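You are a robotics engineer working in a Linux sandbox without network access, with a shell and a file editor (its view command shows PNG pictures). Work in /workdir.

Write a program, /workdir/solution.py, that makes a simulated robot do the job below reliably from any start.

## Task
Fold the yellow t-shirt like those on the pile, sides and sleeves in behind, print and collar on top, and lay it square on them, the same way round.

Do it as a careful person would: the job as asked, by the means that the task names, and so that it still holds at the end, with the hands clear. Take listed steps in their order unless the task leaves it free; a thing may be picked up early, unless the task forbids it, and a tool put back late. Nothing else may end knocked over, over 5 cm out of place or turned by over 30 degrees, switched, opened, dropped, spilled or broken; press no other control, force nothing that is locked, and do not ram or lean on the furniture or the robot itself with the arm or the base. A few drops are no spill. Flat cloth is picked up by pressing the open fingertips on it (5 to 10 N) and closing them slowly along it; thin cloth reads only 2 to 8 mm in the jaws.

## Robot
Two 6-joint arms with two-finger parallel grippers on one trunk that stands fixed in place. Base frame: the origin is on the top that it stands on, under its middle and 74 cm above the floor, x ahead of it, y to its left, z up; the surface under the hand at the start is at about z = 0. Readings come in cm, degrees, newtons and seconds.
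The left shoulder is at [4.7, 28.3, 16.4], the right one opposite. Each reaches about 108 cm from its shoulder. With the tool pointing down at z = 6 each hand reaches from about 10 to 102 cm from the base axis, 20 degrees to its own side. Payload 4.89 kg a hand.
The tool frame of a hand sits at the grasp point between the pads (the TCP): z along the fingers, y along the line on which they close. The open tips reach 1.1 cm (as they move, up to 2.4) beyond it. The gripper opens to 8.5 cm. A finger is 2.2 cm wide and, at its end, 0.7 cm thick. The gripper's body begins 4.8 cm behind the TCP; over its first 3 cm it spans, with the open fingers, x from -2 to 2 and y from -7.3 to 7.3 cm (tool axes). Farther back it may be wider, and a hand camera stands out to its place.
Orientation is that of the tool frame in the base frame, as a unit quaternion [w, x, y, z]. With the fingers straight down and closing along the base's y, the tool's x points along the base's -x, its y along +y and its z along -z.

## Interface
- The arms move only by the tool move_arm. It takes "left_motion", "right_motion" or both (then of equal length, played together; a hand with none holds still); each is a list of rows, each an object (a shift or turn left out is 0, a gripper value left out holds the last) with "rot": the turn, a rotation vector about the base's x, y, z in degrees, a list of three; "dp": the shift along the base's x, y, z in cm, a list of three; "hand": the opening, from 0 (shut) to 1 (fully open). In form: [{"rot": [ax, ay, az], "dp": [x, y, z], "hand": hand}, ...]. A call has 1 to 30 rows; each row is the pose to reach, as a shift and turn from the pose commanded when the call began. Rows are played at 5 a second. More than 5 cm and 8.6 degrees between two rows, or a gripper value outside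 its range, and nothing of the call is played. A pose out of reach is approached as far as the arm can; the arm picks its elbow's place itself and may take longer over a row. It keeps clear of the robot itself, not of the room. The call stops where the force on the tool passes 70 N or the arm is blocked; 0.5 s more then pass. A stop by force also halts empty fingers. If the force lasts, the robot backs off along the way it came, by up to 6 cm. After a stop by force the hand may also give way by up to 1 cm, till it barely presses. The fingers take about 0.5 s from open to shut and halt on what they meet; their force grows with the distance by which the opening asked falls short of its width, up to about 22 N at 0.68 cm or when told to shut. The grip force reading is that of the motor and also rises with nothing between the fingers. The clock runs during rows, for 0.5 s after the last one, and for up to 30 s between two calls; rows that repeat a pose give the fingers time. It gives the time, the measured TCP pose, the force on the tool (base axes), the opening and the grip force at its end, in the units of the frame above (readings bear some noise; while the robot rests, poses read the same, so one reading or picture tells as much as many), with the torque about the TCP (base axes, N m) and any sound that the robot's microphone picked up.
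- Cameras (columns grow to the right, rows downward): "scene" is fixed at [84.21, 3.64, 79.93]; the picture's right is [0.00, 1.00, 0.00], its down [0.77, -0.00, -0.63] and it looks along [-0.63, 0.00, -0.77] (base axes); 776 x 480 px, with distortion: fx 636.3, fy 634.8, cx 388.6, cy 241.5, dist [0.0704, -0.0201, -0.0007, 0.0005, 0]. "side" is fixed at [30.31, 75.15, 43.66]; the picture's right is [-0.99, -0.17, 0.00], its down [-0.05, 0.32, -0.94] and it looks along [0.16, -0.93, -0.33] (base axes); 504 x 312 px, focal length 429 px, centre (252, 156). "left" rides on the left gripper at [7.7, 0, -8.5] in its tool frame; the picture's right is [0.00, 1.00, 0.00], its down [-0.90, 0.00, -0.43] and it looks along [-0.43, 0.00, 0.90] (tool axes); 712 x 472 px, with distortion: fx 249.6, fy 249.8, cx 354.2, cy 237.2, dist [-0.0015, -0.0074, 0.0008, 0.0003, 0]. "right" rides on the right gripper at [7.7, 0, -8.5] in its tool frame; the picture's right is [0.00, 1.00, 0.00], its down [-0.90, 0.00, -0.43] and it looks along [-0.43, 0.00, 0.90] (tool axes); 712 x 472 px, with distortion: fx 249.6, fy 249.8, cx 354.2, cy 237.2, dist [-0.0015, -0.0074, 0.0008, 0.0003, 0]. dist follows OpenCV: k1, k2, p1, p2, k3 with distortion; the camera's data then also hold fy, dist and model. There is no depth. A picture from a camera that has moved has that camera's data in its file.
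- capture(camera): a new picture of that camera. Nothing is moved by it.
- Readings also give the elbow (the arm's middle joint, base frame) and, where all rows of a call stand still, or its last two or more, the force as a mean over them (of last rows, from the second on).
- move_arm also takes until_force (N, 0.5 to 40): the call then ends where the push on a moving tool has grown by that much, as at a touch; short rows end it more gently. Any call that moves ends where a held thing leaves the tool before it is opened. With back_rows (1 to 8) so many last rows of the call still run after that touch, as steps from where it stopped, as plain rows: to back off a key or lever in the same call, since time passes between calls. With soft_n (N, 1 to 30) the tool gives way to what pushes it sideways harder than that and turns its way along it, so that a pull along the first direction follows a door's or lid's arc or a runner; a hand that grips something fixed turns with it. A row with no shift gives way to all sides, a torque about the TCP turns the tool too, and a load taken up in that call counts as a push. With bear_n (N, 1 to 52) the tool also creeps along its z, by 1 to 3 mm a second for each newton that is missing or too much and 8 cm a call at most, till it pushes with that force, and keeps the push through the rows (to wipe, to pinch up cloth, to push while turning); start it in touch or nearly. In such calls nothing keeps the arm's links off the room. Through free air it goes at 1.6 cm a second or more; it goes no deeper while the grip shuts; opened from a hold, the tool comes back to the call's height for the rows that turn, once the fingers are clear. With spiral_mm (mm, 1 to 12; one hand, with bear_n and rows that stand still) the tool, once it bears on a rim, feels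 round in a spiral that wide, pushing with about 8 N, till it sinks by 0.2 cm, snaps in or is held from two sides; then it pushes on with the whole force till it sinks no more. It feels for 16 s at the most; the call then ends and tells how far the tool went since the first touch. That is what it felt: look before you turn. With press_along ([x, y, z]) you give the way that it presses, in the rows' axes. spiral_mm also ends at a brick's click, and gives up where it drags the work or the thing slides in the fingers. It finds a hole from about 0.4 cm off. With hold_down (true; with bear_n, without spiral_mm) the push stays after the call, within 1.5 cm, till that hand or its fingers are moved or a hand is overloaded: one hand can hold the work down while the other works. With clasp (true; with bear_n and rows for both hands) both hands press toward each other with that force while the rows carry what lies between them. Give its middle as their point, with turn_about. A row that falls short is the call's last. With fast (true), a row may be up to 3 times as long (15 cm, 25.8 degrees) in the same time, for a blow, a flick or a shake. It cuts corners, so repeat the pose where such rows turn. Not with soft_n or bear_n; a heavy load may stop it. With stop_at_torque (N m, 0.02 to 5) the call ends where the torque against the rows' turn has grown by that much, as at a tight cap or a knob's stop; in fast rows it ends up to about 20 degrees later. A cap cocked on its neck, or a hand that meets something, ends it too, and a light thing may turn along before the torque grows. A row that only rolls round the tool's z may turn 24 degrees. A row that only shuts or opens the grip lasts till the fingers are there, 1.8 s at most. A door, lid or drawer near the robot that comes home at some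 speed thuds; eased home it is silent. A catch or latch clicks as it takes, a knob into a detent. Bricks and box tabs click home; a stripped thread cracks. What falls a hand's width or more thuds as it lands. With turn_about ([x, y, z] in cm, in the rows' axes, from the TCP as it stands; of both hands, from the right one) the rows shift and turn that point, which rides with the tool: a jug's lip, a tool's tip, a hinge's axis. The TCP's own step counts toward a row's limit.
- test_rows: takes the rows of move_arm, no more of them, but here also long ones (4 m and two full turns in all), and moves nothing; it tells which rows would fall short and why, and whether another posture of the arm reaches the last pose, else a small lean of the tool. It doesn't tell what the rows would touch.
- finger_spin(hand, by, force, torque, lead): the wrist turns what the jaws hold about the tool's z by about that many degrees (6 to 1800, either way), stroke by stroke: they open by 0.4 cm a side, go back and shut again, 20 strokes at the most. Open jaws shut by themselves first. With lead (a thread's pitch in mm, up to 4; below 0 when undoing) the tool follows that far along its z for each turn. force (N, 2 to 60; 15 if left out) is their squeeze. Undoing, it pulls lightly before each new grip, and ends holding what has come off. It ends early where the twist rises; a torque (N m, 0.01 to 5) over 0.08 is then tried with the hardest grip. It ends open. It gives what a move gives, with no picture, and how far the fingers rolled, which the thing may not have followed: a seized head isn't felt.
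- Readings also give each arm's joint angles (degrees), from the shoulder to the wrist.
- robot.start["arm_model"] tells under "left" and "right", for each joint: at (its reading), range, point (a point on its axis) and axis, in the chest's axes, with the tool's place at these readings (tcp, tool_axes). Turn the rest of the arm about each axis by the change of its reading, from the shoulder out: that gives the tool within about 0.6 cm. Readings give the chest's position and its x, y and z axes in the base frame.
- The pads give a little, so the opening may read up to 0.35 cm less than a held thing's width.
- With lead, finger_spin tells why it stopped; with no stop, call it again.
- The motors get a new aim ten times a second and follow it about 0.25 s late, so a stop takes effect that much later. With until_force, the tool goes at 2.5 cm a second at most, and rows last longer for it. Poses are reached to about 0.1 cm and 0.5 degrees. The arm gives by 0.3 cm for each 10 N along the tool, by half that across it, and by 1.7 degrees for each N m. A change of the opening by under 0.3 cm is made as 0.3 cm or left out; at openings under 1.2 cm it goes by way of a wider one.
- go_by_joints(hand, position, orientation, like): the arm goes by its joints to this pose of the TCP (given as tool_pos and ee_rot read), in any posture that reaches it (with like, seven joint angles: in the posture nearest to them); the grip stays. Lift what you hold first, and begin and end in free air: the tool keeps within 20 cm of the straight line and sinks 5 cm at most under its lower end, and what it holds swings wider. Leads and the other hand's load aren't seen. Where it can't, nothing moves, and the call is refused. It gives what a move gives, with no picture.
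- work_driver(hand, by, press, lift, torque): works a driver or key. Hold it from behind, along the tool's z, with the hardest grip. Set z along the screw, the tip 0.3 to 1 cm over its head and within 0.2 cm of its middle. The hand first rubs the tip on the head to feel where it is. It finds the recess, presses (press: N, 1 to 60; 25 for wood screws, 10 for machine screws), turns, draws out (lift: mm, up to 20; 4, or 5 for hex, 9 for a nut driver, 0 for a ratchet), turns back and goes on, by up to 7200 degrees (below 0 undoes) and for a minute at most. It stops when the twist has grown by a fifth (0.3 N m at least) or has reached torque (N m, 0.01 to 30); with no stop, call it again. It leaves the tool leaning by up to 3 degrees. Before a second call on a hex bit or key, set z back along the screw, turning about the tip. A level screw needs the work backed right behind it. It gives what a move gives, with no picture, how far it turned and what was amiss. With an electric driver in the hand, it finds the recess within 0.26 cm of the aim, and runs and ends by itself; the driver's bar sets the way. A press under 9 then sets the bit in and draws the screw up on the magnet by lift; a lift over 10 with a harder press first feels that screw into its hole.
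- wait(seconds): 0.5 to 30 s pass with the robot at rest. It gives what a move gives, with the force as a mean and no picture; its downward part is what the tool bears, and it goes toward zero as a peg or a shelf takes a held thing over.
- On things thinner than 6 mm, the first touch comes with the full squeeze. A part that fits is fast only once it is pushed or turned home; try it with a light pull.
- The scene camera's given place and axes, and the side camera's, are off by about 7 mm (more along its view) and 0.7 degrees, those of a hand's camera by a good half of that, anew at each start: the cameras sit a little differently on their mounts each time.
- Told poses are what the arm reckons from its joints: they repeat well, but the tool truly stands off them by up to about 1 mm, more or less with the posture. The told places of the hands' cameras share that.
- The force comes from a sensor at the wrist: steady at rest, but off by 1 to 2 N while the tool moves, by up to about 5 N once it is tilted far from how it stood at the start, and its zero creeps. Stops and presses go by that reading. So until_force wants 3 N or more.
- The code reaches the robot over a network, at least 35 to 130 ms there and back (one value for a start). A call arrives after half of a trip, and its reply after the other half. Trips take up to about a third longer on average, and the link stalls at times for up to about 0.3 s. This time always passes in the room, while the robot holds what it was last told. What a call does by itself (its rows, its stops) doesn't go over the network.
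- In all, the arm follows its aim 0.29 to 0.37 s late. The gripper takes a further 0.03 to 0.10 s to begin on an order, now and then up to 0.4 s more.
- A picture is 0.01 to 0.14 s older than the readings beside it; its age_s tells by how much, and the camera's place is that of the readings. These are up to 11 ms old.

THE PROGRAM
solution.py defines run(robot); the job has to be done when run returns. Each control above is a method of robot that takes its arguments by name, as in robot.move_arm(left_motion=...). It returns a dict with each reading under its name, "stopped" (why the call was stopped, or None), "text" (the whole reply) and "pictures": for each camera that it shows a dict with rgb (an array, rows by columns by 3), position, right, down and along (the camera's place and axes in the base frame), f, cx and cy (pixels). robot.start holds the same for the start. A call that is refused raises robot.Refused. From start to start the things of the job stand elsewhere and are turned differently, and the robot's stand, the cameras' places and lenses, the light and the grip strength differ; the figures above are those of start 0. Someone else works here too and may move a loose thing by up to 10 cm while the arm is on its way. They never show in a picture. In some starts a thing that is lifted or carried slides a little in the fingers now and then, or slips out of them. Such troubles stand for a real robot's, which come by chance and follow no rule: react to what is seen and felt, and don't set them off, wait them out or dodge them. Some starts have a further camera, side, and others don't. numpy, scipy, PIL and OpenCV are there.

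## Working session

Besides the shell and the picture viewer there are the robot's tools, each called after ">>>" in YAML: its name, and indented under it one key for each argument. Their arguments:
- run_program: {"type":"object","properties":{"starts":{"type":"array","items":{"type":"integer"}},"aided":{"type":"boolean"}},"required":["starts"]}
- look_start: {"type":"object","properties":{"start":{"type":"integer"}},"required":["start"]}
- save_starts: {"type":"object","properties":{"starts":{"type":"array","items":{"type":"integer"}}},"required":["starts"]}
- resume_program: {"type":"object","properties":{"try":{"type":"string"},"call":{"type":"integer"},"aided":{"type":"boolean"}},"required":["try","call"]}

Start 0 reads:
time_s: 0.0
left_tool_pos: [61.69, 23.14, 29.35]
left_ee_rot: [0.0, 0.0, 1.0, 0.0]
left_ft_force: [0.0, 0.0, 0.0]
left_torque: [0.0, 0.0, 0.0]
left_grip_width: 8.52
left_gripper_force: 0.1
left_joint angles: [5.5, 11.3, 0.0, 85.4, 96.7, 90.0, 5.5]
left_elbow: [14.19, 40.5, 58.09]
right_tool_pos: [58.22, -17.7, 25.73]
right_ee_rot: [0.0, 0.0, 1.0, 0.001]
right_ft_force: [0.0, 0.0, 0.0]
right_torque: [0.0, 0.0, 0.0]
right_grip_width: 8.52
right_gripper_force: 0.0
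right_joint angles: [11.5, 10.4, 0.0, 91.8, 102.2, 89.9, 11.4]
right_elbow: [13.39, -39.82, 58.19]
chest position: [0.0, 0.01, 16.42]
chest axes: [[1.0, 0.0, 0.0], [0.0, 1.0, 0.0], [0.0, 0.0, 1.0]]
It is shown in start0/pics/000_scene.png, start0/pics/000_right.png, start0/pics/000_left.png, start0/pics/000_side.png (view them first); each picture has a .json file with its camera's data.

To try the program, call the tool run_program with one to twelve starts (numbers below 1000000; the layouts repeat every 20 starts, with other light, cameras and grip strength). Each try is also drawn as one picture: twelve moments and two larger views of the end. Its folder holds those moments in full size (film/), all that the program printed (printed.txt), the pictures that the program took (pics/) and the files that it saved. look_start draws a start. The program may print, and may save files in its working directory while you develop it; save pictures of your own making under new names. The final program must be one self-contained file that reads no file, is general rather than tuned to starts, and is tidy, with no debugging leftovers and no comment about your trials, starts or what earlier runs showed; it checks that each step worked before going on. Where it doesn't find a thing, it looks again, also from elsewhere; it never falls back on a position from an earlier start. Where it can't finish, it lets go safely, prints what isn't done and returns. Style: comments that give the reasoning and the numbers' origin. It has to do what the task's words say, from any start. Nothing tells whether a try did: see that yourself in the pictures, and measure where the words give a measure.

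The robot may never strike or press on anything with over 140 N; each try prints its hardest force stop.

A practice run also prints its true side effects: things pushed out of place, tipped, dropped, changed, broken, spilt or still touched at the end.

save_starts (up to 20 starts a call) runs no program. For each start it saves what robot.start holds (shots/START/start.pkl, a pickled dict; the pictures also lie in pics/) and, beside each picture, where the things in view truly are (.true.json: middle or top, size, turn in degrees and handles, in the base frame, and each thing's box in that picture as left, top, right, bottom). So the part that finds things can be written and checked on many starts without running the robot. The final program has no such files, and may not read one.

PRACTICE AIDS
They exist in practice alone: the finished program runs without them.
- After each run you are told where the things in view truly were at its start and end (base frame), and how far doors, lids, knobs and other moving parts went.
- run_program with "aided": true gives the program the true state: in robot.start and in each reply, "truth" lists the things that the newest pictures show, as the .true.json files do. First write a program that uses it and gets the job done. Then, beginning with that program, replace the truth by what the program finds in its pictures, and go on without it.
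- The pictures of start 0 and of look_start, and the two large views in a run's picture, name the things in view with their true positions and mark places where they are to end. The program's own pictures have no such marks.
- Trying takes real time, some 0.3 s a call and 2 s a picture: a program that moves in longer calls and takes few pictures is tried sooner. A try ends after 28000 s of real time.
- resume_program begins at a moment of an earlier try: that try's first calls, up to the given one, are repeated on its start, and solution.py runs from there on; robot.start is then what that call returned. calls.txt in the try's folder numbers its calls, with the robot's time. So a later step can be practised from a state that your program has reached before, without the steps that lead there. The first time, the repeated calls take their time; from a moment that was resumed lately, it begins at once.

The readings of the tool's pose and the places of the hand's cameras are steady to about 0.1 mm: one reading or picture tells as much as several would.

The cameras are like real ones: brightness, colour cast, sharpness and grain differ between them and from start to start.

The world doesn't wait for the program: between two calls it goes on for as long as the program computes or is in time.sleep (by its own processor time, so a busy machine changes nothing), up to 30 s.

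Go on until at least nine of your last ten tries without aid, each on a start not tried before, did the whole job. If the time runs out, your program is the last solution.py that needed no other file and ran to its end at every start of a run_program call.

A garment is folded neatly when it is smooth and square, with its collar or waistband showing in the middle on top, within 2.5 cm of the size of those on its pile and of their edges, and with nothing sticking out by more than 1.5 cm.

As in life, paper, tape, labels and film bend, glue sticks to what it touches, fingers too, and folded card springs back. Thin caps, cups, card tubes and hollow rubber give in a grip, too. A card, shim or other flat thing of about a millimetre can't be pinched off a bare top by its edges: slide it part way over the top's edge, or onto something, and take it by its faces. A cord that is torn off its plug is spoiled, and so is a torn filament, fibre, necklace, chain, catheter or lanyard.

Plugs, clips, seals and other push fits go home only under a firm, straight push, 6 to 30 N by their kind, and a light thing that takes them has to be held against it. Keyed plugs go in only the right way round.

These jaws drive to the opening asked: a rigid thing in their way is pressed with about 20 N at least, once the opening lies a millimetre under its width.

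```bash
cd /workdir; ls -laR . | head -50; for f in start0/pics/*.json; do echo $f; cat $f; echo; done; nproc; free -g; python3 -V
```

```text
.:
total 16
drwxr-xr-x  4 agent agent 4096 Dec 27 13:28 .
drwxr-xr-x 22 root  root  4096 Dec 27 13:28 ..
drwxr-xr-x  2 agent agent 4096 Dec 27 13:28 pics
drwxr-xr-x  3 agent agent 4096 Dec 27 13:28 start0

./pics:
total 8
drwxr-xr-x 2 agent agent 4096 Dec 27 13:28 .
drwxr-xr-x 4 agent agent 4096 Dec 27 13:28 ..

./start0:
total 12
drwxr-xr-x 3 agent agent 4096 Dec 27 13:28 .
drwxr-xr-x 4 agent agent 4096 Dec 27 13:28 ..
drwxr-xr-x 2 agent agent 4096 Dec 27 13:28 pics

./start0/pics:
total 1524
drwxr-xr-x 2 agent agent   4096 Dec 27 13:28 .
drwxr-xr-x 3 agent agent   4096 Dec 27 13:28 ..
-rw-r--r-- 1 agent agent    273 Jan  1  1970 000_left.json
-rw-r--r-- 1 agent agent 347843 Jan  1  1970 000_left.png
-rw-r--r-- 1 agent agent    270 Jan  1  1970 000_right.json
-rw-r--r-- 1 agent agent 402052 Jan  1  1970 000_right.png
-rw-r--r-- 1 agent agent    269 Jan  1  1970 000_scene.json
-rw-r--r-- 1 agent agent 544609 Jan  1  1970 000_scene.png
-rw-r--r-- 1 agent agent    195 Jan  1  1970 000_side.json
-rw-r--r-- 1 agent agent 233832 Jan  1  1970 000_side.png
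start0/pics/000_left.json
{"position": [53.95, 23.18, 37.76], "right": [-0.0007, 1.0, -0.0005], "down": [0.9025, 0.0008, 0.4307], "along": [0.4307, -0.0001, -0.9025], "f": 249.6, "cx": 354.2, "cy": 237.2, "fy": 249.8, "dist": [-0.0015, -0.0074, 0.0008, 0.0003, 0], "model": "radial", "age_s": 0.046}
start0/pics/000_right.json
{"position": [50.49, -17.66, 34.2], "right": [-0.0017, 1.0, 0.001], "down": [0.9025, 0.0011, 0.4306], "along": [0.4306, 0.0017, -0.9025], "f": 249.6, "cx": 354.2, "cy": 237.2, "fy": 249.8, "dist": [-0.0015, -0.0074, 0.0008, 0.0003, 0], "model": "radial", "age_s": 0.038}
start0/pics/000_scene.json
{"position": [84.21, 3.64, 79.93], "right": [0.0005, 1.0, 0.0], "down": [0.7748, -0.0004, -0.6322], "along": [-0.6322, 0.0003, -0.7748], "f": 636.3, "cx": 388.6, "cy": 241.5, "fy": 634.8, "dist": [0.0704, -0.0201, -0.0007, 0.0005, 0], "model": "radial", "age_s": 0.065}
start0/pics/000_side.json
{"position": [30.31, 75.15, 43.66], "right": [-0.9861, -0.166, 0.0], "down": [-0.0545, 0.3238, -0.9445], "along": [0.1568, -0.9314, -0.3284], "f": 428.6, "cx": 252.0, "cy": 156.0, "age_s": 0.079}
2
               total        used        free      shared  buff/cache   available
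Mem:               3           0           3           0           0           3
Swap:              0           0           0
Python 3.13.15
```

View /workdir/start0/pics/000_scene.png

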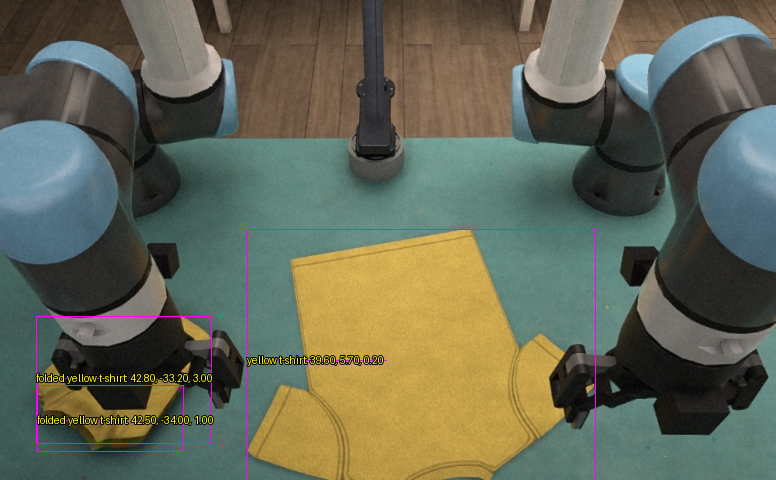

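View /workdir/start0/pics/000_right.png

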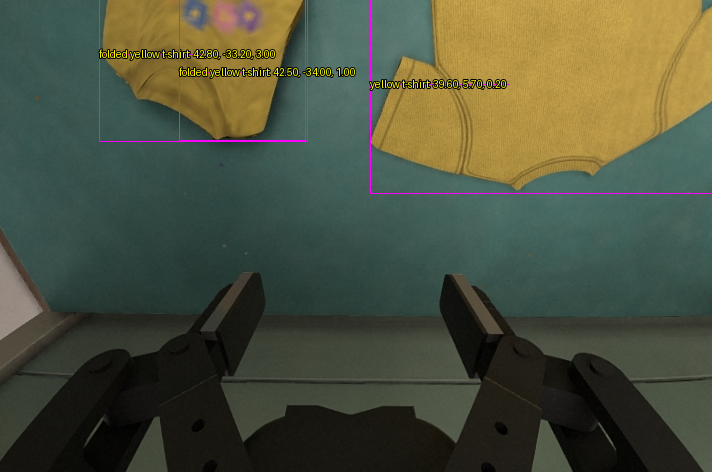

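View /workdir/start0/pics/000_left.png

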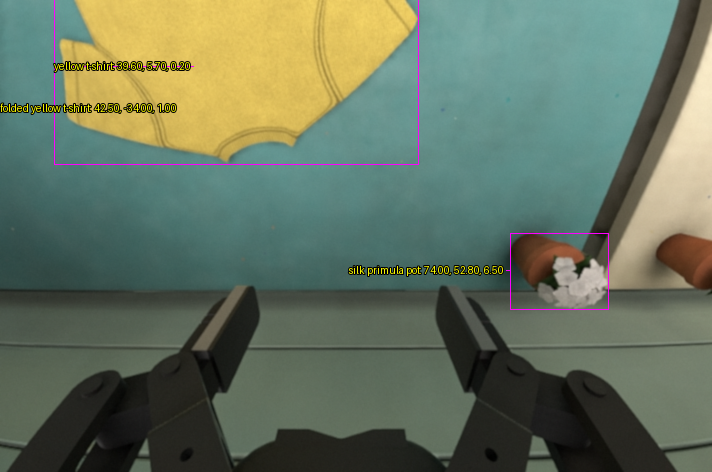

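View /workdir/start0/pics/000_side.png

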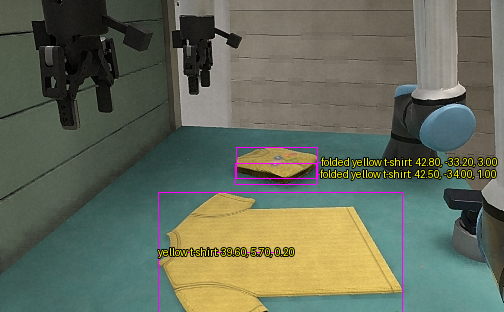

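>>> save_starts:
  starts: [0,1,2,3,4,5,6,7,8,9,10,11,12,13,14,15,16,17,18,19]

```text
shots/0: start.pkl, pics/000_scene.true.json, pics/000_right.true.json, pics/000_left.true.json, pics/000_side.true.json
shots/1: start.pkl, pics/000_scene.true.json, pics/000_right.true.json, pics/000_left.true.json, pics/000_side.true.json
shots/2: start.pkl, pics/000_scene.true.json, pics/000_right.true.json, pics/000_left.true.json, pics/000_side.true.json
shots/3: start.pkl, pics/000_scene.true.json, pics/000_right.true.json, pics/000_left.true.json, pics/000_side.true.json
shots/4: start.pkl, pics/000_scene.true.json, pics/000_right.true.json, pics/000_left.true.json, pics/000_side.true.json
shots/5: start.pkl, pics/000_scene.true.json, pics/000_right.true.json, pics/000_left.true.json, pics/000_side.true.json
shots/6: start.pkl, pics/000_scene.true.json, pics/000_right.true.json, pics/000_left.true.json, pics/000_side.true.json
shots/7: start.pkl, pics/000_scene.true.json, pics/000_right.true.json, pics/000_left.true.json, pics/000_side.true.json
shots/8: start.pkl, pics/000_scene.true.json, pics/000_right.true.json, pics/000_left.true.json, pics/000_side.true.json
shots/9: start.pkl, pics/000_scene.true.json, pics/000_right.true.json, pics/000_left.true.json, pics/000_side.true.json
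shots/10: start.pkl, pics/000_scene.true.json, pics/000_right.true.json, pics/000_left.true.json, pics/000_side.true.json
shots/11: start.pkl, pics/000_scene.true.json, pics/000_right.true.json, pics/000_left.true.json, pics/000_side.true.json
shots/12: start.pkl, pics/000_scene.true.json, pics/000_right.true.json, pics/000_left.true.json, pics/000_side.true.json
shots/13: start.pkl, pics/000_scene.true.json, pics/000_right.true.json, pics/000_left.true.json, pics/000_side.true.json
shots/14: start.pkl, pics/000_scene.true.json, pics/000_right.true.json, pics/000_left.true.json, pics/000_side.true.json
shots/15: start.pkl, pics/000_scene.true.json, pics/000_right.true.json, pics/000_left.true.json, pics/000_side.true.json
shots/16: start.pkl, pics/000_scene.true.json, pics/000_right.true.json, pics/000_left.true.json, pics/000_side.true.json
shots/17: start.pkl, pics/000_scene.true.json, pics/000_right.true.json, pics/000_left.true.json, pics/000_side.true.json
shots/18: start.pkl, pics/000_scene.true.json, pics/000_right.true.json, pics/000_left.true.json, pics/000_side.true.json
shots/19: start.pkl, pics/000_scene.true.json, pics/000_right.true.json, pics/000_left.true.json, pics/000_side.true.json
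```

```bash
cd /workdir; ls -R shots/0; cat shots/0/pics/*.true.json; python3 -c "
import pickle,pprint
s=pickle.load(open('shots/0/start.pkl','rb'))
for k,v in s.items():
    if k=='pictures':
        for c,p in v.items(): print(c,{a:(b if a!='rgb' else b.shape) for a,b in p.items()})
    else: print(k, v)
"
```

```text
shots/0:
pics
start.pkl

shots/0/pics:
000_left.json
000_left.png
000_left.true.json
000_right.json
000_right.png
000_right.true.json
000_scene.json
000_scene.png
000_scene.true.json
000_side.json
000_side.png
000_side.true.json
{"time_s": 0.0, "things": [{"name": "yellow t-shirt", "centre": [39.6, 5.7, 0.2], "corners": [[44.5, 30.4, 0.3], [16.3, 16.0, 0.3], [22.8, -13.4, 0.2], [54.4, -14.6, 0.3]], "top_z": 0.8, "own_corners": [[22.8, -13.4, 0.2], [16.3, 16.0, 0.3], [44.5, 30.4, 0.3], [54.4, -14.6, 0.3]], "lies_open": 1.0, "neck": [57.2, 9.6, 0.2], "box": [54, -29, 418, 164]}, {"name": "folded yellow t-shirt", "centre": [42.8, -33.2, 3.0], "size": [18.0, 19.9, 2.0], "yaw": -118.0, "tilt": 0, "foot_top_z": [2.0, 4.1]}, {"name": "folded yellow t-shirt", "centre": [42.5, -34.0, 1.0], "size": [18.0, 19.9, 2.0], "yaw": -121.0, "tilt": 0, "foot_top_z": [-0.2, 2.2], "box": [-24, 93, -17, 120]}, {"name": "silk primula pot", "centre": [74.0, 52.8, 6.5], "size": [8.4, 8.0, 13.1], "yaw": -90.0, "tilt": 0, "foot_top_z": [0.0, 13.1], "box": [510, 233, 608, 309]}]}{"time_s": 0.0, "things": [{"name": "yellow t-shirt", "centre": [39.6, 5.7, 0.2], "corners": [[44.5, 30.4, 0.3], [16.3, 16.0, 0.3], [22.8, -13.4, 0.2], [54.4, -14.6, 0.3]], "top_z": 0.8, "own_corners": [[22.8, -13.4, 0.2], [16.3, 16.0, 0.3], [44.5, 30.4, 0.3], [54.4, -14.6, 0.3]], "lies_open": 1.0, "neck": [57.2, 9.6, 0.2], "box": [370, -30, 737, 193]}, {"name": "folded yellow t-shirt", "centre": [42.8, -33.2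, 3.0], "size": [18.0, 19.9, 2.0], "yaw": -118.0, "tilt": 0, "foot_top_z": [2.0, 4.1], "box": [99, -29, 307, 141]}, {"name": "folded yellow t-shirt", "centre": [42.5, -34.0, 1.0], "size": [18.0, 19.9, 2.0], "yaw": -121.0, "tilt": 0, "foot_top_z": [-0.2, 2.2], "box": [179, -1, 305, 140]}, {"name": "silk primula pot", "centre": [74.0, 52.8, 6.5], "size": [8.4, 8.0, 13.1], "yaw": -90.0, "tilt": 0, "foot_top_z": [0.0, 13.1]}]}{"time_s": 0.0, "things": [{"name": "yellow t-shirt", "centre": [39.6, 5.7, 0.2], "corners": [[44.5, 30.4, 0.3], [16.3, 16.0, 0.3], [22.8, -13.4, 0.2], [54.4, -14.6, 0.3]], "top_z": 0.8, "own_corners": [[22.8, -13.4, 0.2], [16.3, 16.0, 0.3], [44.5, 30.4, 0.3], [54.4, -14.6, 0.3]], "lies_open": 1.0, "neck": [57.2, 9.6, 0.2], "box": [247, 229, 595, 486]}, {"name": "folded yellow t-shirt", "centre": [42.8, -33.2, 3.0], "size": [18.0, 19.9, 2.0], "yaw": -118.0, "tilt": 0, "foot_top_z": [2.0, 4.1], "box": [36, 316, 211, 443]}, {"name": "folded yellow t-shirt", "centre": [42.5, -34.0, 1.0], "size": [18.0, 19.9, 2.0], "yaw": -121.0, "tilt": 0, "foot_top_z": [-0.2, 2.2], "box": [37, 385, 183, 451]}, {"name": "silk primula pot", "centre": [74.0, 52.8, 6.5], "size": [8.4, 8.0, 13.1], "yaw": -90.0, "tilt": 0, "foot_top_z": [0.0, 13.1]}]}{"time_s": 0.0, "things": [{"name": "yellow t-shirt", "centre": [39.6, 5.7, 0.2], "corners": [[44.5, 30.4, 0.3], [16.3, 16.0, 0.3], [22.8, -13.4, 0.2], [54.4, -14.6, 0.3]], "top_z": 0.8, "own_corners": [[22.8, -13.4, 0.2], [16.3, 16.0, 0.3], [44.5, 30.4, 0.3], [54.4, -14.6, 0.3]], "lies_open": 1.0, "neck": [57.2, 9.6, 0.2], "box": [158, 192, 402, 312]}, {"name": "folded yellow t-shirt", "centre": [42.8, -33.2, 3.0], "size": [18.0, 19.9, 2.0], "yaw": -118.0, "tilt": 0, "foot_top_z": [2.0, 4.1], "box": [236, 147, 317, 178]}, {"name":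 "folded yellow t-shirt", "centre": [42.5, -34.0, 1.0], "size": [18.0, 19.9, 2.0], "yaw": -121.0, "tilt": 0, "foot_top_z": [-0.2, 2.2], "box": [235, 163, 316, 184]}, {"name": "silk primula pot", "centre": [74.0, 52.8, 6.5], "size": [8.4, 8.0, 13.1], "yaw": -90.0, "tilt": 0, "foot_top_z": [0.0, 13.1]}]}stopped None
text time_s: 0.0
left_tool_pos: [61.69, 23.14, 29.35]
left_ee_rot: [0.0, 0.0, 1.0, 0.0]
left_ft_force: [0.0, 0.0, 0.0]
left_torque: [0.0, 0.0, 0.0]
left_grip_width: 8.52
left_gripper_force: 0.1
left_joint angles: [5.5, 11.3, 0.0, 85.4, 96.7, 90.0, 5.5]
left_elbow: [14.19, 40.5, 58.09]
right_tool_pos: [58.22, -17.7, 25.73]
right_ee_rot: [0.0, 0.0, 1.0, 0.001]
right_ft_force: [0.0, 0.0, 0.0]
right_torque: [0.0, 0.0, 0.0]
right_grip_width: 8.52
right_gripper_force: 0.0
right_joint angles: [11.5, 10.4, 0.0, 91.8, 102.2, 89.9, 11.4]
right_elbow: [13.39, -39.82, 58.19]
chest position: [0.0, 0.01, 16.42]
chest axes: [[1.0, 0.0, 0.0], [0.0, 1.0, 0.0], [0.0, 0.0, 1.0]]
time_s 0.0
left_tool_pos [61.69, 23.14, 29.35]
left_ee_rot [0.0, 0.0, 1.0, 0.0]
left_ft_force [0.0, 0.0, 0.0]
left_torque [0.0, 0.0, 0.0]
left_grip_width 8.52
left_gripper_force 0.1
left_joint angles [5.5, 11.3, 0.0, 85.4, 96.7, 90.0, 5.5]
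left_elbow [14.19, 40.5, 58.09]
right_tool_pos [58.22, -17.7, 25.73]
right_ee_rot [0.0, 0.0, 1.0, 0.001]
right_ft_force [0.0, 0.0, 0.0]
right_torque [0.0, 0.0, 0.0]
right_grip_width 8.52
right_gripper_force 0.0
right_joint angles [11.5, 10.4, 0.0, 91.8, 102.2, 89.9, 11.4]
right_elbow [13.39, -39.82, 58.19]
chest position [0.0, 0.01, 16.42]
chest axes [[1.0, 0.0, 0.0], [0.0, 1.0, 0.0], [0.0, 0.0, 1.0]]
scene {'position': array([84.21,  3.64, 79.93]), 'right': array([5.e-04, 1.e+00, 0.e+00]), 'down': array([ 7.748e-01, -4.000e-04, -6.322e-01]), 'along': array([-6.322e-01,  3.000e-04, -7.748e-01]), 'f': 636.3, 'cx': 388.6, 'cy': 241.5, 'fy': 634.8, 'dist': array([ 0.0704, -0.0201, -0.0007,  0.0005,  0.    ]), 'model': 'radial', 'age_s': 0.065, 'rgb': (480, 776, 3)}
right {'position': array([ 50.49, -17.66,  34.2 ]), 'right': array([-0.0017,  1.    ,  0.001 ]), 'down': array([0.9025, 0.0011, 0.4306]), 'along': array([ 0.4306,  0.0017, -0.9025]), 'f': 249.6, 'cx': 354.2, 'cy': 237.2, 'fy': 249.8, 'dist': array([-0.0015, -0.0074,  0.0008,  0.0003,  0.    ]), 'model': 'radial', 'age_s': 0.038, 'rgb': (472, 712, 3)}
left {'position': array([53.95, 23.18, 37.76]), 'right': array([-7.e-04,  1.e+00, -5.e-04]), 'down': array([9.025e-01, 8.000e-04, 4.307e-01]), 'along': array([ 4.307e-01, -1.000e-04, -9.025e-01]), 'f': 249.6, 'cx': 354.2, 'cy': 237.2, 'fy': 249.8, 'dist': array([-0.0015, -0.0074,  0.0008,  0.0003,  0.    ]), 'model': 'radial', 'age_s': 0.046, 'rgb': (472, 712, 3)}
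side {'position': array([30.31, 75.15, 43.66]), 'right': array([-0.9861, -0.166 ,  0.    ]), 'down': array([-0.0545,  0.3238, -0.9445]), 'along': array([ 0.1568, -0.9314, -0.3284]), 'f': 428.6, 'cx': 252.0, 'cy': 156.0, 'age_s': 0.079, 'rgb': (312, 504, 3)}
arm_model {'left': {'at': [5.53, 11.27, 0.0, 85.38, 96.66, 90.0, 5.52], 'range': [[-170.0, 170.0], [-95.0, 112.0], [0.0, 0.0], [2.0, 164.0], [-66.0, 273.0], [-170.0, 170.0], [-175.0, 175.0]], 'point': [[6.0, 42.0, 0.0], [4.67, 28.26, 0.0], [4.67, 28.26, 0.0], [14.2, 40.5, 41.68], [52.96, 36.75, 37.15], [51.73, 24.11, 37.15], [61.69, 23.15, 27.15]], 'axis': [[0.0, 0.0, -1.0], [0.0963, 0.9953, 0.0], [0.0, 0.0, 0.0], [0.0963, 0.9953, 0.0], [-0.0963, -0.9953, 0.0], [0.9953, -0.0963, 0.0003], [-0.0002, 0.0001, 1.0]], 'slides': [False, False, False, False, False, False, False], 'tcp': [61.69, 23.15, 12.94], 'tool_axes': [[-1.0, 0.0001, -0.0002], [0.0001, 1.0, -0.0001], [0.0002, -0.0001, -1.0]]}, 'right': {'at': [11.47, 10.42, 0.0, 91.75, 102.18, 89.94, 11.43], 'range': [[-170.0, 170.0], [-95.0, 112.0], [0.0, 0.0], [2.0, 164.0], [-66.0, 273.0], [-170.0, 170.0], [-175.0, 175.0]], 'point': [[6.0, -42.0, 0.0], [3.26, -28.48, 0.0], [3.26, -28.48, 0.0], [13.4, -39.78, 41.8], [50.95, -32.17, 33.53], [48.42, -19.72, 33.53], [58.22, -17.72, 23.54]], 'axis': [[0.0, 0.0, 1.0], [-0.1988, 0.98, 0.0], [0.0, 0.0, 0.0], [-0.1988, 0.98, 0.0], [0.1988, -0.98, 0.0], [-0.98, -0.1988, -0.0001], [-0.0001, 0.0011, -1.0]], 'slides': [False, False, False, False, False, False, False], 'tcp': [58.22, -17.7, 9.33], 'tool_axes': [[-1.0, -0.0006, 0.0001], [-0.0006, 1.0, 0.0011], [-0.0001, 0.0011, -1.0]]}}
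```

```bash
cd /workdir; python3 -c "
import pickle,json,numpy as np,cv2
ims=[]
for i in range(20):
    s=pickle.load(open(f'shots/{i}/start.pkl','rb'))
    print(i, list(s['pictures']), s['left_tool_pos'], s['right_tool_pos'], s['chest position'] if 'chest position' in s else '', s['pictures']['scene']['position'], s['pictures']['scene']['along'], s['pictures']['scene']['rgb'].shape, s['pictures']['scene']['f'])
    seen={}
    for c in s['pictures']:
        t=json.load(open(f'shots/{i}/pics/000_{c}.true.json'))
        for o in (t if isinstance(t,list) else t.get('things',t)):
            o=dict(o); o.pop('box',None)
            seen[json.dumps(o)]=1
    for k in seen: print('    ',k)
    im=cv2.resize(s['pictures']['scene']['rgb'],(582,360)); cv2.putText(im,str(i),(280,30),0,1,(255,0,0),2); ims.append(im)
for k in range(2):
    sub=ims[k*10:k*10+10]+[np.zeros_like(ims[0])]*2
    cv2.imwrite(f'pics/scenes{k}.png',np.vstack([np.hstack(sub[r*3:r*3+3]) for r in range(4)])[:,:,::-1])
"
```

```text
0 ['scene', 'right', 'left', 'side'] [61.69, 23.14, 29.35] [58.22, -17.7, 25.73] [0.0, 0.01, 16.42] [84.21  3.64 79.93] [-6.322e-01  3.000e-04 -7.748e-01] (480, 776, 3) 636.3
     {"name": "yellow t-shirt", "centre": [39.6, 5.7, 0.2], "corners": [[44.5, 30.4, 0.3], [16.3, 16.0, 0.3], [22.8, -13.4, 0.2], [54.4, -14.6, 0.3]], "top_z": 0.8, "own_corners": [[22.8, -13.4, 0.2], [16.3, 16.0, 0.3], [44.5, 30.4, 0.3], [54.4, -14.6, 0.3]], "lies_open": 1.0, "neck": [57.2, 9.6, 0.2]}
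     {"name": "folded yellow t-shirt", "centre": [42.8, -33.2, 3.0], "size": [18.0, 19.9, 2.0], "yaw": -118.0, "tilt": 0, "foot_top_z": [2.0, 4.1]}
     {"name": "folded yellow t-shirt", "centre": [42.5, -34.0, 1.0], "size": [18.0, 19.9, 2.0], "yaw": -121.0, "tilt": 0, "foot_top_z": [-0.2, 2.2]}
     {"name": "silk primula pot", "centre": [74.0, 52.8, 6.5], "size": [8.4, 8.0, 13.1], "yaw": -90.0, "tilt": 0, "foot_top_z": [0.0, 13.1]}
1 ['scene', 'right', 'left', 'side'] [60.32, 44.15, 31.5] [55.86, -5.28, 29.55] [-0.01, 0.01, 16.4] [84.7  26.06 81.37] [-0.6153 -0.1076 -0.7809] (480, 776, 3) 636.3
     {"name": "yellow t-shirt", "centre": [37.3, 14.2, 0.2], "corners": [[47.1, 37.3, 0.3], [16.6, 29.0, 0.3], [17.0, -1.1, 0.2], [47.7, -8.7, 0.3]], "top_z": 0.8, "own_corners": [[17.0, -1.1, 0.2], [16.6, 29.0, 0.3], [47.1, 37.3, 0.3], [47.7, -8.7, 0.3]], "lies_open": 1.0, "neck": [55.3, 14.4, 0.2]}
     {"name": "silk primula pot", "centre": [74.0, 62.8, 6.5], "size": [8.4, 8.0, 13.1], "yaw": -90.0, "tilt": 0, "foot_top_z": [0.0, 13.1]}
     {"name": "folded yellow t-shirt", "centre": [46.0, -28.3, 3.0], "size": [18.0, 19.9, 2.0], "yaw": -96.0, "tilt": 0, "foot_top_z": [2.0, 4.1]}
     {"name": "folded yellow t-shirt", "centre": [46.5, -29.0, 1.0], "size": [18.0, 19.9, 2.0], "yaw": -98.0, "tilt": 0, "foot_top_z": [-0.2, 2.2]}
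2 ['scene', 'right', 'left', 'side'] [53.24, 17.7, 33.97] [49.23, -26.86, 33.19] [0.01, 0.0, 16.4] [23.53 59.17 61.05] [ 0.2046 -0.8442 -0.4954] (480, 776, 3) 636.3
     {"name": "yellow t-shirt", "centre": [47.3, -4.5, 0.2], "corners": [[53.5, 19.8, 0.3], [24.6, 7.0, 0.3], [29.5, -22.7, 0.2], [61.0, -25.6, 0.3]], "top_z": 0.8, "own_corners": [[29.5, -22.7, 0.2], [24.6, 7.0, 0.3], [53.5, 19.8, 0.3], [61.0, -25.6, 0.3]], "lies_open": 1.0, "neck": [65.0, -1.6, 0.2]}
     {"name": "folded yellow t-shirt", "centre": [43.8, -39.1, 3.0], "size": [18.0, 19.9, 2.0], "yaw": -107.0, "tilt": 0, "foot_top_z": [2.0, 4.1]}
     {"name": "folded yellow t-shirt", "centre": [43.9, -39.9, 1.0], "size": [18.0, 19.9, 2.0], "yaw": -109.0, "tilt": 0, "foot_top_z": [-0.2, 2.2]}
3 ['scene', 'right', 'left', 'side'] [58.27, 15.87, 24.89] [63.25, -26.87, 27.96] [0.02, -0.02, 16.4] [45.15 46.02 80.2 ] [-0.3251 -0.5753 -0.7506] (480, 776, 3) 636.3
     {"name": "yellow t-shirt", "centre": [33.3, -5.9, 0.2], "corners": [[42.4, 17.5, 0.3], [12.2, 8.3, 0.3], [13.4, -21.8, 0.2], [44.3, -28.5, 0.3]], "top_z": 0.8, "own_corners": [[13.4, -21.8, 0.2], [12.2, 8.3, 0.3], [42.4, 17.5, 0.3], [44.3, -28.5, 0.3]], "lies_open": 1.0, "neck": [51.3, -5.1, 0.2]}
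     {"name": "silk primula pot", "centre": [64.0, 47.8, 6.5], "size": [8.4, 8.0, 13.1], "yaw": -90.0, "tilt": 0, "foot_top_z": [0.0, 13.1]}
     {"name": "folded yellow t-shirt", "centre": [33.2, -44.9, 3.0], "size": [18.0, 19.9, 2.0], "yaw": -63.0, "tilt": 0, "foot_top_z": [2.0, 4.1]}
     {"name": "folded yellow t-shirt", "centre": [34.0, -45.1, 1.0], "size": [18.0, 19.9, 2.0], "yaw": -66.0, "tilt": 0, "foot_top_z": [-0.2, 2.2]}
4 ['scene', 'right', 'left', 'side'] [53.47, 41.91, 30.27] [47.21, -5.47, 34.03] [-0.01, -0.01, 16.41] [98.21 51.41 60.05] [-0.7761 -0.4685 -0.422 ] (480, 776, 3) 636.3
     {"name": "yellow t-shirt", "centre": [25.2, 6.8, 0.2], "corners": [[24.8, 32.3, 0.3], [0.8, 14.1, 0.2], [12.9, -15.1, 0.3], [49.6, 12.7, 0.3]], "top_z": 0.8, "own_corners": [[0.8, 14.1, 0.2], [24.8, 32.3, 0.3], [49.6, 12.7, 0.3], [12.9, -15.1, 0.3]], "lies_open": 1.0, "neck": [36.0, -7.5, 0.2]}
     {"name": "silk primula pot", "centre": [82.6, 20.4, 6.5], "size": [8.4, 8.0, 13.1], "yaw": -135.0, "tilt": 0, "foot_top_z": [0.0, 13.1]}
5 ['scene', 'right', 'left', 'side'] [49.83, 25.84, 28.36] [53.55, -16.7, 34.17] [0.0, -0.01, 16.4] [88.09 -4.36 72.4 ] [-0.7113  0.1302 -0.6907] (480, 776, 3) 636.3
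     {"name": "yellow t-shirt", "centre": [44.4, 11.2, 0.2], "corners": [[24.4, 26.9, 0.3], [23.4, -3.2, 0.2], [53.7, -12.2, 0.3], [55.3, 33.8, 0.3]], "top_z": 0.8, "own_corners": [[23.4, -3.2, 0.2], [24.4, 26.9, 0.3], [55.3, 33.8, 0.3], [53.7, -12.2, 0.3]], "lies_open": 1.0, "neck": [62.4, 10.6, 0.2]}
     {"name": "folded yellow t-shirt", "centre": [28.3, -36.3, 3.0], "size": [18.0, 19.9, 2.0], "yaw": -78.0, "tilt": 0, "foot_top_z": [2.0, 4.1]}
6 ['scene', 'right', 'left', 'side'] [60.14, 37.8, 23.54] [45.83, -12.4, 24.29] [0.02, -0.01, 16.4] [123.47  68.71  82.39] [-0.692  -0.5176 -0.5032] (480, 776, 3) 636.3
     {"name": "yellow t-shirt", "centre": [28.9, 3.7, 0.2], "corners": [[35.1, 28.3, 0.3], [7.2, 17.0, 0.2], [11.4, -14.4, 0.3], [54.0, 3.0, 0.3]], "top_z": 0.8, "own_corners": [[7.2, 17.0, 0.2], [35.1, 28.3, 0.3], [54.0, 3.0, 0.3], [11.4, -14.4, 0.3]], "lies_open": 1.0, "neck": [35.7, -13.0, 0.2]}
     {"name": "silk primula pot", "centre": [82.6, 13.3, 6.5], "size": [8.4, 8.0, 13.1], "yaw": -135.0, "tilt": 0, "foot_top_z": [0.0, 13.1]}
7 ['scene', 'right', 'left', 'side'] [54.77, 44.97, 28.94] [55.68, -6.67, 26.29] [0.01, -0.01, 16.4] [12.58 78.7  62.64] [ 0.3748 -0.7707 -0.5154] (480, 776, 3) 636.3
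     {"name": "yellow t-shirt", "centre": [38.5, 11.8, 0.2], "corners": [[48.1, 35.0, 0.3], [17.7, 26.5, 0.3], [18.3, -3.6, 0.2], [49.0, -11.0, 0.3]], "top_z": 0.8, "own_corners": [[18.3, -3.6, 0.2], [17.7, 26.5, 0.3], [48.1, 35.0, 0.3], [49.0, -11.0, 0.3]], "lies_open": 1.0, "neck": [56.5, 12.2, 0.2]}
     {"name": "silk primula pot", "centre": [74.0, 62.8, 6.5], "size": [8.4, 8.0, 13.1], "yaw": -90.0, "tilt": 0, "foot_top_z": [0.0, 13.1]}
     {"name": "folded yellow t-shirt", "centre": [36.2, -30.7, 3.0], "size": [18.0, 19.9, 2.0], "yaw": -94.0, "tilt": 0, "foot_top_z": [2.0, 4.1]}
     {"name": "folded yellow t-shirt", "centre": [36.7, -31.4, 1.0], "size": [18.0, 19.9, 2.0], "yaw": -97.0, "tilt": 0, "foot_top_z": [-0.2, 2.2]}
8 ['scene', 'right', 'left', 'side'] [66.96, 32.53, 25.37] [51.81, -21.45, 32.66] [0.0, 0.01, 16.4] [88.78  7.35 84.81] [-0.5961 -0.0185 -0.8027] (480, 776, 3) 611.3
     {"name": "yellow t-shirt", "centre": [38.3, 2.0, 0.2], "corners": [[44.9, 26.2, 0.3], [15.8, 13.9, 0.3], [20.2, -15.9, 0.2], [51.6, -19.3, 0.3]], "top_z": 0.8, "own_corners": [[20.2, -15.9, 0.2], [15.8, 13.9, 0.3], [44.9, 26.2, 0.3], [51.6, -19.3, 0.3]], "lies_open": 1.0, "neck": [56.1, 4.6, 0.2]}
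     {"name": "silk primula pot", "centre": [74.0, 52.8, 6.5], "size": [8.4, 8.0, 13.1], "yaw": -90.0, "tilt": 0, "foot_top_z": [0.0, 13.1]}
     {"name": "folded yellow t-shirt", "centre": [27.9, -30.0, 3.0], "size": [18.0, 19.9, 2.0], "yaw": -54.0, "tilt": 0, "foot_top_z": [2.0, 4.1]}
     {"name": "folded yellow t-shirt", "centre": [28.6, -30.6, 1.0], "size": [18.0, 19.9, 2.0], "yaw": -57.0, "tilt": 0, "foot_top_z": [-0.2, 2.2]}
9 ['scene', 'right', 'left', 'side'] [54.6, 13.1, 31.96] [50.17, -38.52, 23.33] [-0.01, -0.01, 16.42] [20.2  57.27 60.41] [ 0.1756 -0.8304 -0.5288] (480, 776, 3) 636.3
     {"name": "yellow t-shirt", "centre": [32.0, -5.3, 0.2], "corners": [[38.9, 18.8, 0.3], [9.6, 6.8, 0.2], [13.7, -23.0, 0.2], [45.1, -26.8, 0.3]], "top_z": 0.8, "own_corners": [[13.7, -23.0, 0.2], [9.6, 6.8, 0.2], [38.9, 18.8, 0.3], [45.1, -26.8, 0.3]], "lies_open": 1.0, "neck": [49.8, -2.9, 0.2]}
     {"name": "folded yellow t-shirt", "centre": [34.7, -49.1, 3.0], "size": [18.0, 19.9, 2.0], "yaw": -71.0, "tilt": 0, "foot_top_z": [2.0, 4.1]}
     {"name": "folded yellow t-shirt", "centre": [35.4, -49.1, 1.0], "size": [18.0, 19.9, 2.0], "yaw": -74.0, "tilt": 0, "foot_top_z": [-0.2, 2.2]}
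     {"name": "silk primula pot", "centre": [64.0, 42.8, 6.5], "size": [8.4, 8.0, 13.1], "yaw": -90.0, "tilt": 0, "foot_top_z": [0.0, 13.1]}
10 ['scene', 'right', 'left', 'side'] [63.36, 24.71, 23.78] [53.04, -18.46, 28.78] [-0.01, -0.01, 16.41] [ 90.12 -26.28  67.7 ] [-0.6134  0.4914 -0.6183] (480, 776, 3) 636.3
     {"name": "yellow t-shirt", "centre": [42.0, 3.9, 0.2], "corners": [[43.6, 29.0, 0.3], [17.6, 10.9, 0.3], [28.0, -17.3, 0.2], [59.5, -14.3, 0.3]], "top_z": 0.8, "own_corners": [[28.0, -17.3, 0.2], [17.6, 10.9, 0.3], [43.6, 29.0, 0.3], [59.5, -14.3, 0.3]], "lies_open": 1.0, "neck": [59.0, 10.1, 0.2]}
     {"name": "folded yellow t-shirt", "centre": [51.5, -39.5, 3.0], "size": [18.0, 19.9, 2.0], "yaw": -110.0, "tilt": 0, "foot_top_z": [2.0, 4.1]}
     {"name": "silk primula pot", "centre": [74.0, 52.8, 6.5], "size": [8.4, 8.0, 13.1], "yaw": -90.0, "tilt": 0, "foot_top_z": [0.0, 13.1]}
     {"name": "folded yellow t-shirt", "centre": [51.5, -40.4, 1.0], "size": [18.0, 19.9, 2.0], "yaw": -112.0, "tilt": 0, "foot_top_z": [-0.2, 2.2]}
11 ['scene', 'right', 'left', 'side'] [61.9, 23.89, 26.21] [60.12, -33.95, 25.72] [0.02, 0.01, 16.38] [ 95.43 -56.66 106.83] [-0.4114  0.4816 -0.7738] (480, 776, 3) 636.3
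     {"name": "yellow t-shirt", "centre": [30.5, -2.8, 0.2], "corners": [[12.2, 14.9, 0.3], [8.1, -14.9, 0.2], [37.4, -26.9, 0.3], [43.6, 18.7, 0.3]], "top_z": 0.8, "own_corners": [[8.1, -14.9, 0.2], [12.2, 14.9, 0.3], [43.6, 18.7, 0.3], [37.4, -26.9, 0.3]], "lies_open": 1.0, "neck": [48.3, -5.2, 0.2]}
     {"name": "folded yellow t-shirt", "centre": [39.1, -39.0, 3.0], "size": [18.0, 19.9, 2.0], "yaw": -99.0, "tilt": 0, "foot_top_z": [2.0, 4.1]}
     {"name": "silk primula pot", "centre": [69.0, 47.8, 6.5], "size": [8.4, 8.0, 13.1], "yaw": -90.0, "tilt": 0, "foot_top_z": [0.0, 13.1]}
     {"name": "folded yellow t-shirt", "centre": [39.5, -39.8, 1.0], "size": [18.0, 19.9, 2.0], "yaw": -101.0, "tilt": 0, "foot_top_z": [-0.2, 2.2]}
12 ['scene', 'right', 'left', 'side'] [62.07, 38.6, 27.94] [54.59, -12.97, 29.15] [0.0, 0.0, 16.39] [105.18  15.19 112.07] [-0.6046 -0.0226 -0.7962] (480, 776, 3) 636.3
     {"name": "yellow t-shirt", "centre": [40.7, 9.4, 0.2], "corners": [[24.9, 29.4, 0.2], [16.9, 0.3, 0.2], [44.3, -15.5, 0.3], [56.6, 28.9, 0.3]], "top_z": 0.8, "own_corners": [[16.9, 0.3, 0.2], [24.9, 29.4, 0.2], [56.6, 28.9, 0.3], [44.3, -15.5, 0.3]], "lies_open": 1.0, "neck": [58.0, 4.6, 0.2]}
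     {"name": "silk primula pot", "centre": [74.0, 57.8, 6.5], "size": [8.4, 8.0, 13.1], "yaw": -90.0, "tilt": 0, "foot_top_z": [0.0, 13.1]}
     {"name": "folded yellow t-shirt", "centre": [27.3, -23.9, 3.0], "size": [18.0, 19.9, 2.0], "yaw": -117.0, "tilt": 0, "foot_top_z": [2.0, 4.1]}
     {"name": "folded yellow t-shirt", "centre": [27.1, -24.8, 1.0], "size": [18.0, 19.9, 2.0], "yaw": -120.0, "tilt": 0, "foot_top_z": [-0.2, 2.2]}
13 ['scene', 'right', 'left', 'side'] [55.89, 4.85, 34.05] [50.66, -35.88, 24.25] [0.01, 0.01, 16.4] [ 32.1  -61.27  81.92] [ 0.0058  0.7032 -0.7109] (480, 776, 3) 636.3
     {"name": "yellow t-shirt", "centre": [32.6, -3.3, 0.2], "corners": [[14.0, 14.1, 0.3], [10.5, -15.9, 0.2], [40.0, -27.3, 0.3], [45.3, 18.5, 0.3]], "top_z": 0.8, "own_corners": [[10.5, -15.9, 0.2], [14.0, 14.1, 0.3], [45.3, 18.5, 0.3], [40.0, -27.3, 0.3]], "lies_open": 1.0, "neck": [50.5, -5.3, 0.2]}
     {"name": "folded yellow t-shirt", "centre": [34.9, -45.0, 3.0], "size": [18.0, 19.9, 2.0], "yaw": -83.0, "tilt": 0, "foot_top_z": [2.0, 4.1]}
     {"name": "folded yellow t-shirt", "centre": [35.6, -45.2, 1.0], "size": [18.0, 19.9, 2.0], "yaw": -85.0, "tilt": 0, "foot_top_z": [-0.2, 2.2]}
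14 ['scene', 'right', 'left', 'side'] [64.0, 9.9, 26.61] [65.32, -28.17, 26.43] [0.01, 0.01, 16.4] [87.93  9.2  75.66] [-0.6427 -0.3711 -0.6702] (480, 776, 3) 636.3
     {"name": "yellow t-shirt", "centre": [31.1, -8.3, 0.2], "corners": [[38.4, 15.7, 0.3], [9.0, 4.2, 0.3], [12.5, -25.7, 0.2], [43.8, -30.0, 0.3]], "top_z": 0.8, "own_corners": [[12.5, -25.7, 0.2], [9.0, 4.2, 0.3], [38.4, 15.7, 0.3], [43.8, -30.0, 0.3]], "lies_open": 1.0, "neck": [49.0, -6.2, 0.2]}
     {"name": "silk primula pot", "centre": [69.0, 42.8, 6.5], "size": [8.4, 8.0, 13.1], "yaw": -90.0, "tilt": 0, "foot_top_z": [0.0, 13.1]}
15 ['scene', 'right', 'left', 'side'] [58.13, 33.72, 24.04] [51.41, -22.37, 32.32] [-0.01, -0.0, 16.42] [ 89.84 -10.46  75.38] [-0.6918  0.2479 -0.6782] (480, 776, 3) 636.3
     {"name": "yellow t-shirt", "centre": [36.2, -1.4, 0.2], "corners": [[46.0, 21.7, 0.3], [15.5, 13.4, 0.3], [15.9, -16.7, 0.2], [46.6, -24.3, 0.3]], "top_z": 0.8, "own_corners": [[15.9, -16.7, 0.2], [15.5, 13.4, 0.3], [46.0, 21.7, 0.3], [46.6, -24.3, 0.3]], "lies_open": 1.0, "neck": [54.2, -1.2, 0.2]}
     {"name": "silk primula pot", "centre": [74.0, 52.8, 6.5], "size": [8.4, 8.0, 13.1], "yaw": -90.0, "tilt": 0, "foot_top_z": [0.0, 13.1]}
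     {"name": "folded yellow t-shirt", "centre": [49.0, -37.8, 3.0], "size": [18.0, 19.9, 2.0], "yaw": -102.0, "tilt": 0, "foot_top_z": [2.0, 4.1]}
     {"name": "folded yellow t-shirt", "centre": [49.3, -38.6, 1.0], "size": [18.0, 19.9, 2.0], "yaw": -105.0, "tilt": 0, "foot_top_z": [-0.2, 2.2]}
16 ['scene', 'right', 'left', 'side'] [63.55, 21.8, 28.22] [63.31, -24.97, 27.23] [0.01, -0.01, 16.39] [86.44  1.03 81.66] [-0.6121 -0.0511 -0.7891] (480, 776, 3) 636.3
     {"name": "yellow t-shirt", "centre": [35.4, -6.6, 0.2], "corners": [[15.5, 9.2, 0.3], [14.3, -20.8, 0.2], [44.6, -30.0, 0.3], [46.4, 16.0, 0.3]], "top_z": 0.8, "own_corners": [[14.3, -20.8, 0.2], [15.5, 9.2, 0.3], [46.4, 16.0, 0.3], [44.6, -30.0, 0.3]], "lies_open": 1.0, "neck": [53.4, -7.3, 0.2]}
     {"name": "silk primula pot", "centre": [74.0, 47.8, 6.5], "size": [8.4, 8.0, 13.1], "yaw": -90.0, "tilt": 0, "foot_top_z": [0.0, 13.1]}
     {"name": "folded yellow t-shirt", "centre": [35.9, -46.1, 3.0], "size": [18.0, 19.9, 2.0], "yaw": -61.0, "tilt": 0, "foot_top_z": [2.0, 4.1]}
     {"name": "folded yellow t-shirt", "centre": [36.6, -46.4, 1.0], "size": [18.0, 19.9, 2.0], "yaw": -64.0, "tilt": 0, "foot_top_z": [-0.2, 2.2]}
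17 ['scene', 'right', 'left', 'side'] [62.51, 35.08, 32.5] [53.99, -15.52, 33.72] [-0.01, 0.01, 16.39] [93.12 13.87 78.81] [-0.7089 -0.0493 -0.7035] (480, 776, 3) 636.3
     {"name": "yellow t-shirt", "centre": [36.3, 1.4, 0.2], "corners": [[19.5, 20.5, 0.3], [13.0, -8.9, 0.2], [41.2, -23.3, 0.3], [51.1, 21.7, 0.3]], "top_z": 0.8, "own_corners": [[13.0, -8.9, 0.2], [19.5, 20.5, 0.3], [51.1, 21.7, 0.3], [41.2, -23.3, 0.3]], "lies_open": 1.0, "neck": [53.9, -2.5, 0.2]}
     {"name": "silk primula pot", "centre": [74.0, 52.8, 6.5], "size": [8.4, 8.0, 13.1], "yaw": -90.0, "tilt": 0, "foot_top_z": [0.0, 13.1]}
     {"name": "folded yellow t-shirt", "centre": [33.7, -37.9, 3.0], "size": [18.0, 19.9, 2.0], "yaw": -66.0, "tilt": 0, "foot_top_z": [2.0, 4.1]}
     {"name": "folded yellow t-shirt", "centre": [34.4, -37.9, 1.0], "size": [18.0, 19.9, 2.0], "yaw": -68.0, "tilt": 0, "foot_top_z": [-0.2, 2.2]}
18 ['scene', 'right', 'left', 'side'] [55.75, 6.41, 30.86] [56.05, -36.51, 27.77] [-0.01, -0.0, 16.4] [20.59 32.13 78.54] [ 0.2349 -0.623  -0.7461] (480, 776, 3) 636.3
     {"name": "yellow t-shirt", "centre": [39.2, -4.2, 0.2], "corners": [[26.3, 17.7, 0.3], [14.5, -10.0, 0.2], [39.5, -29.3, 0.3], [57.6, 13.0, 0.3]], "top_z": 0.8, "own_corners": [[14.5, -10.0, 0.2], [26.3, 17.7, 0.3], [57.6, 13.0, 0.3], [39.5, -29.3, 0.3]], "lies_open": 1.0, "neck": [55.8, -11.3, 0.2]}
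     {"name": "folded yellow t-shirt", "centre": [32.9, -52.3, 3.0], "size": [18.0, 19.9, 2.0], "yaw": -74.0, "tilt": 0, "foot_top_z": [2.0, 4.1]}
     {"name": "folded yellow t-shirt", "centre": [33.6, -52.3, 1.0], "size": [18.0, 19.9, 2.0], "yaw": -77.0, "tilt": 0, "foot_top_z": [-0.2, 2.2]}
19 ['scene', 'right', 'left', 'side'] [54.2, 14.71, 32.27] [65.06, -38.1, 24.0] [0.01, -0.0, 16.41] [34.96 58.73 57.63] [ 0.0303 -0.8586 -0.5117] (480, 776, 3) 636.3
     {"name": "yellow t-shirt", "centre": [43.7, -3.6, 0.2], "corners": [[25.8, 14.5, 0.3], [21.1, -15.3, 0.2], [50.1, -27.9, 0.3], [57.2, 17.6, 0.3]], "top_z": 0.8, "own_corners": [[21.1, -15.3, 0.2], [25.8, 14.5, 0.3], [57.2, 17.6, 0.3], [50.1, -27.9, 0.3]], "lies_open": 1.0, "neck": [61.5, -6.4, 0.2]}
     {"name": "folded yellow t-shirt", "centre": [51.0, -43.9, 3.0], "size": [18.0, 19.9, 2.0], "yaw": -61.0, "tilt": 0, "foot_top_z": [2.0, 4.1]}
     {"name": "folded yellow t-shirt", "centre": [51.7, -44.1, 1.0], "size": [18.0, 19.9, 2.0], "yaw": -64.0, "tilt": 0, "foot_top_z": [-0.2, 2.2]}
```

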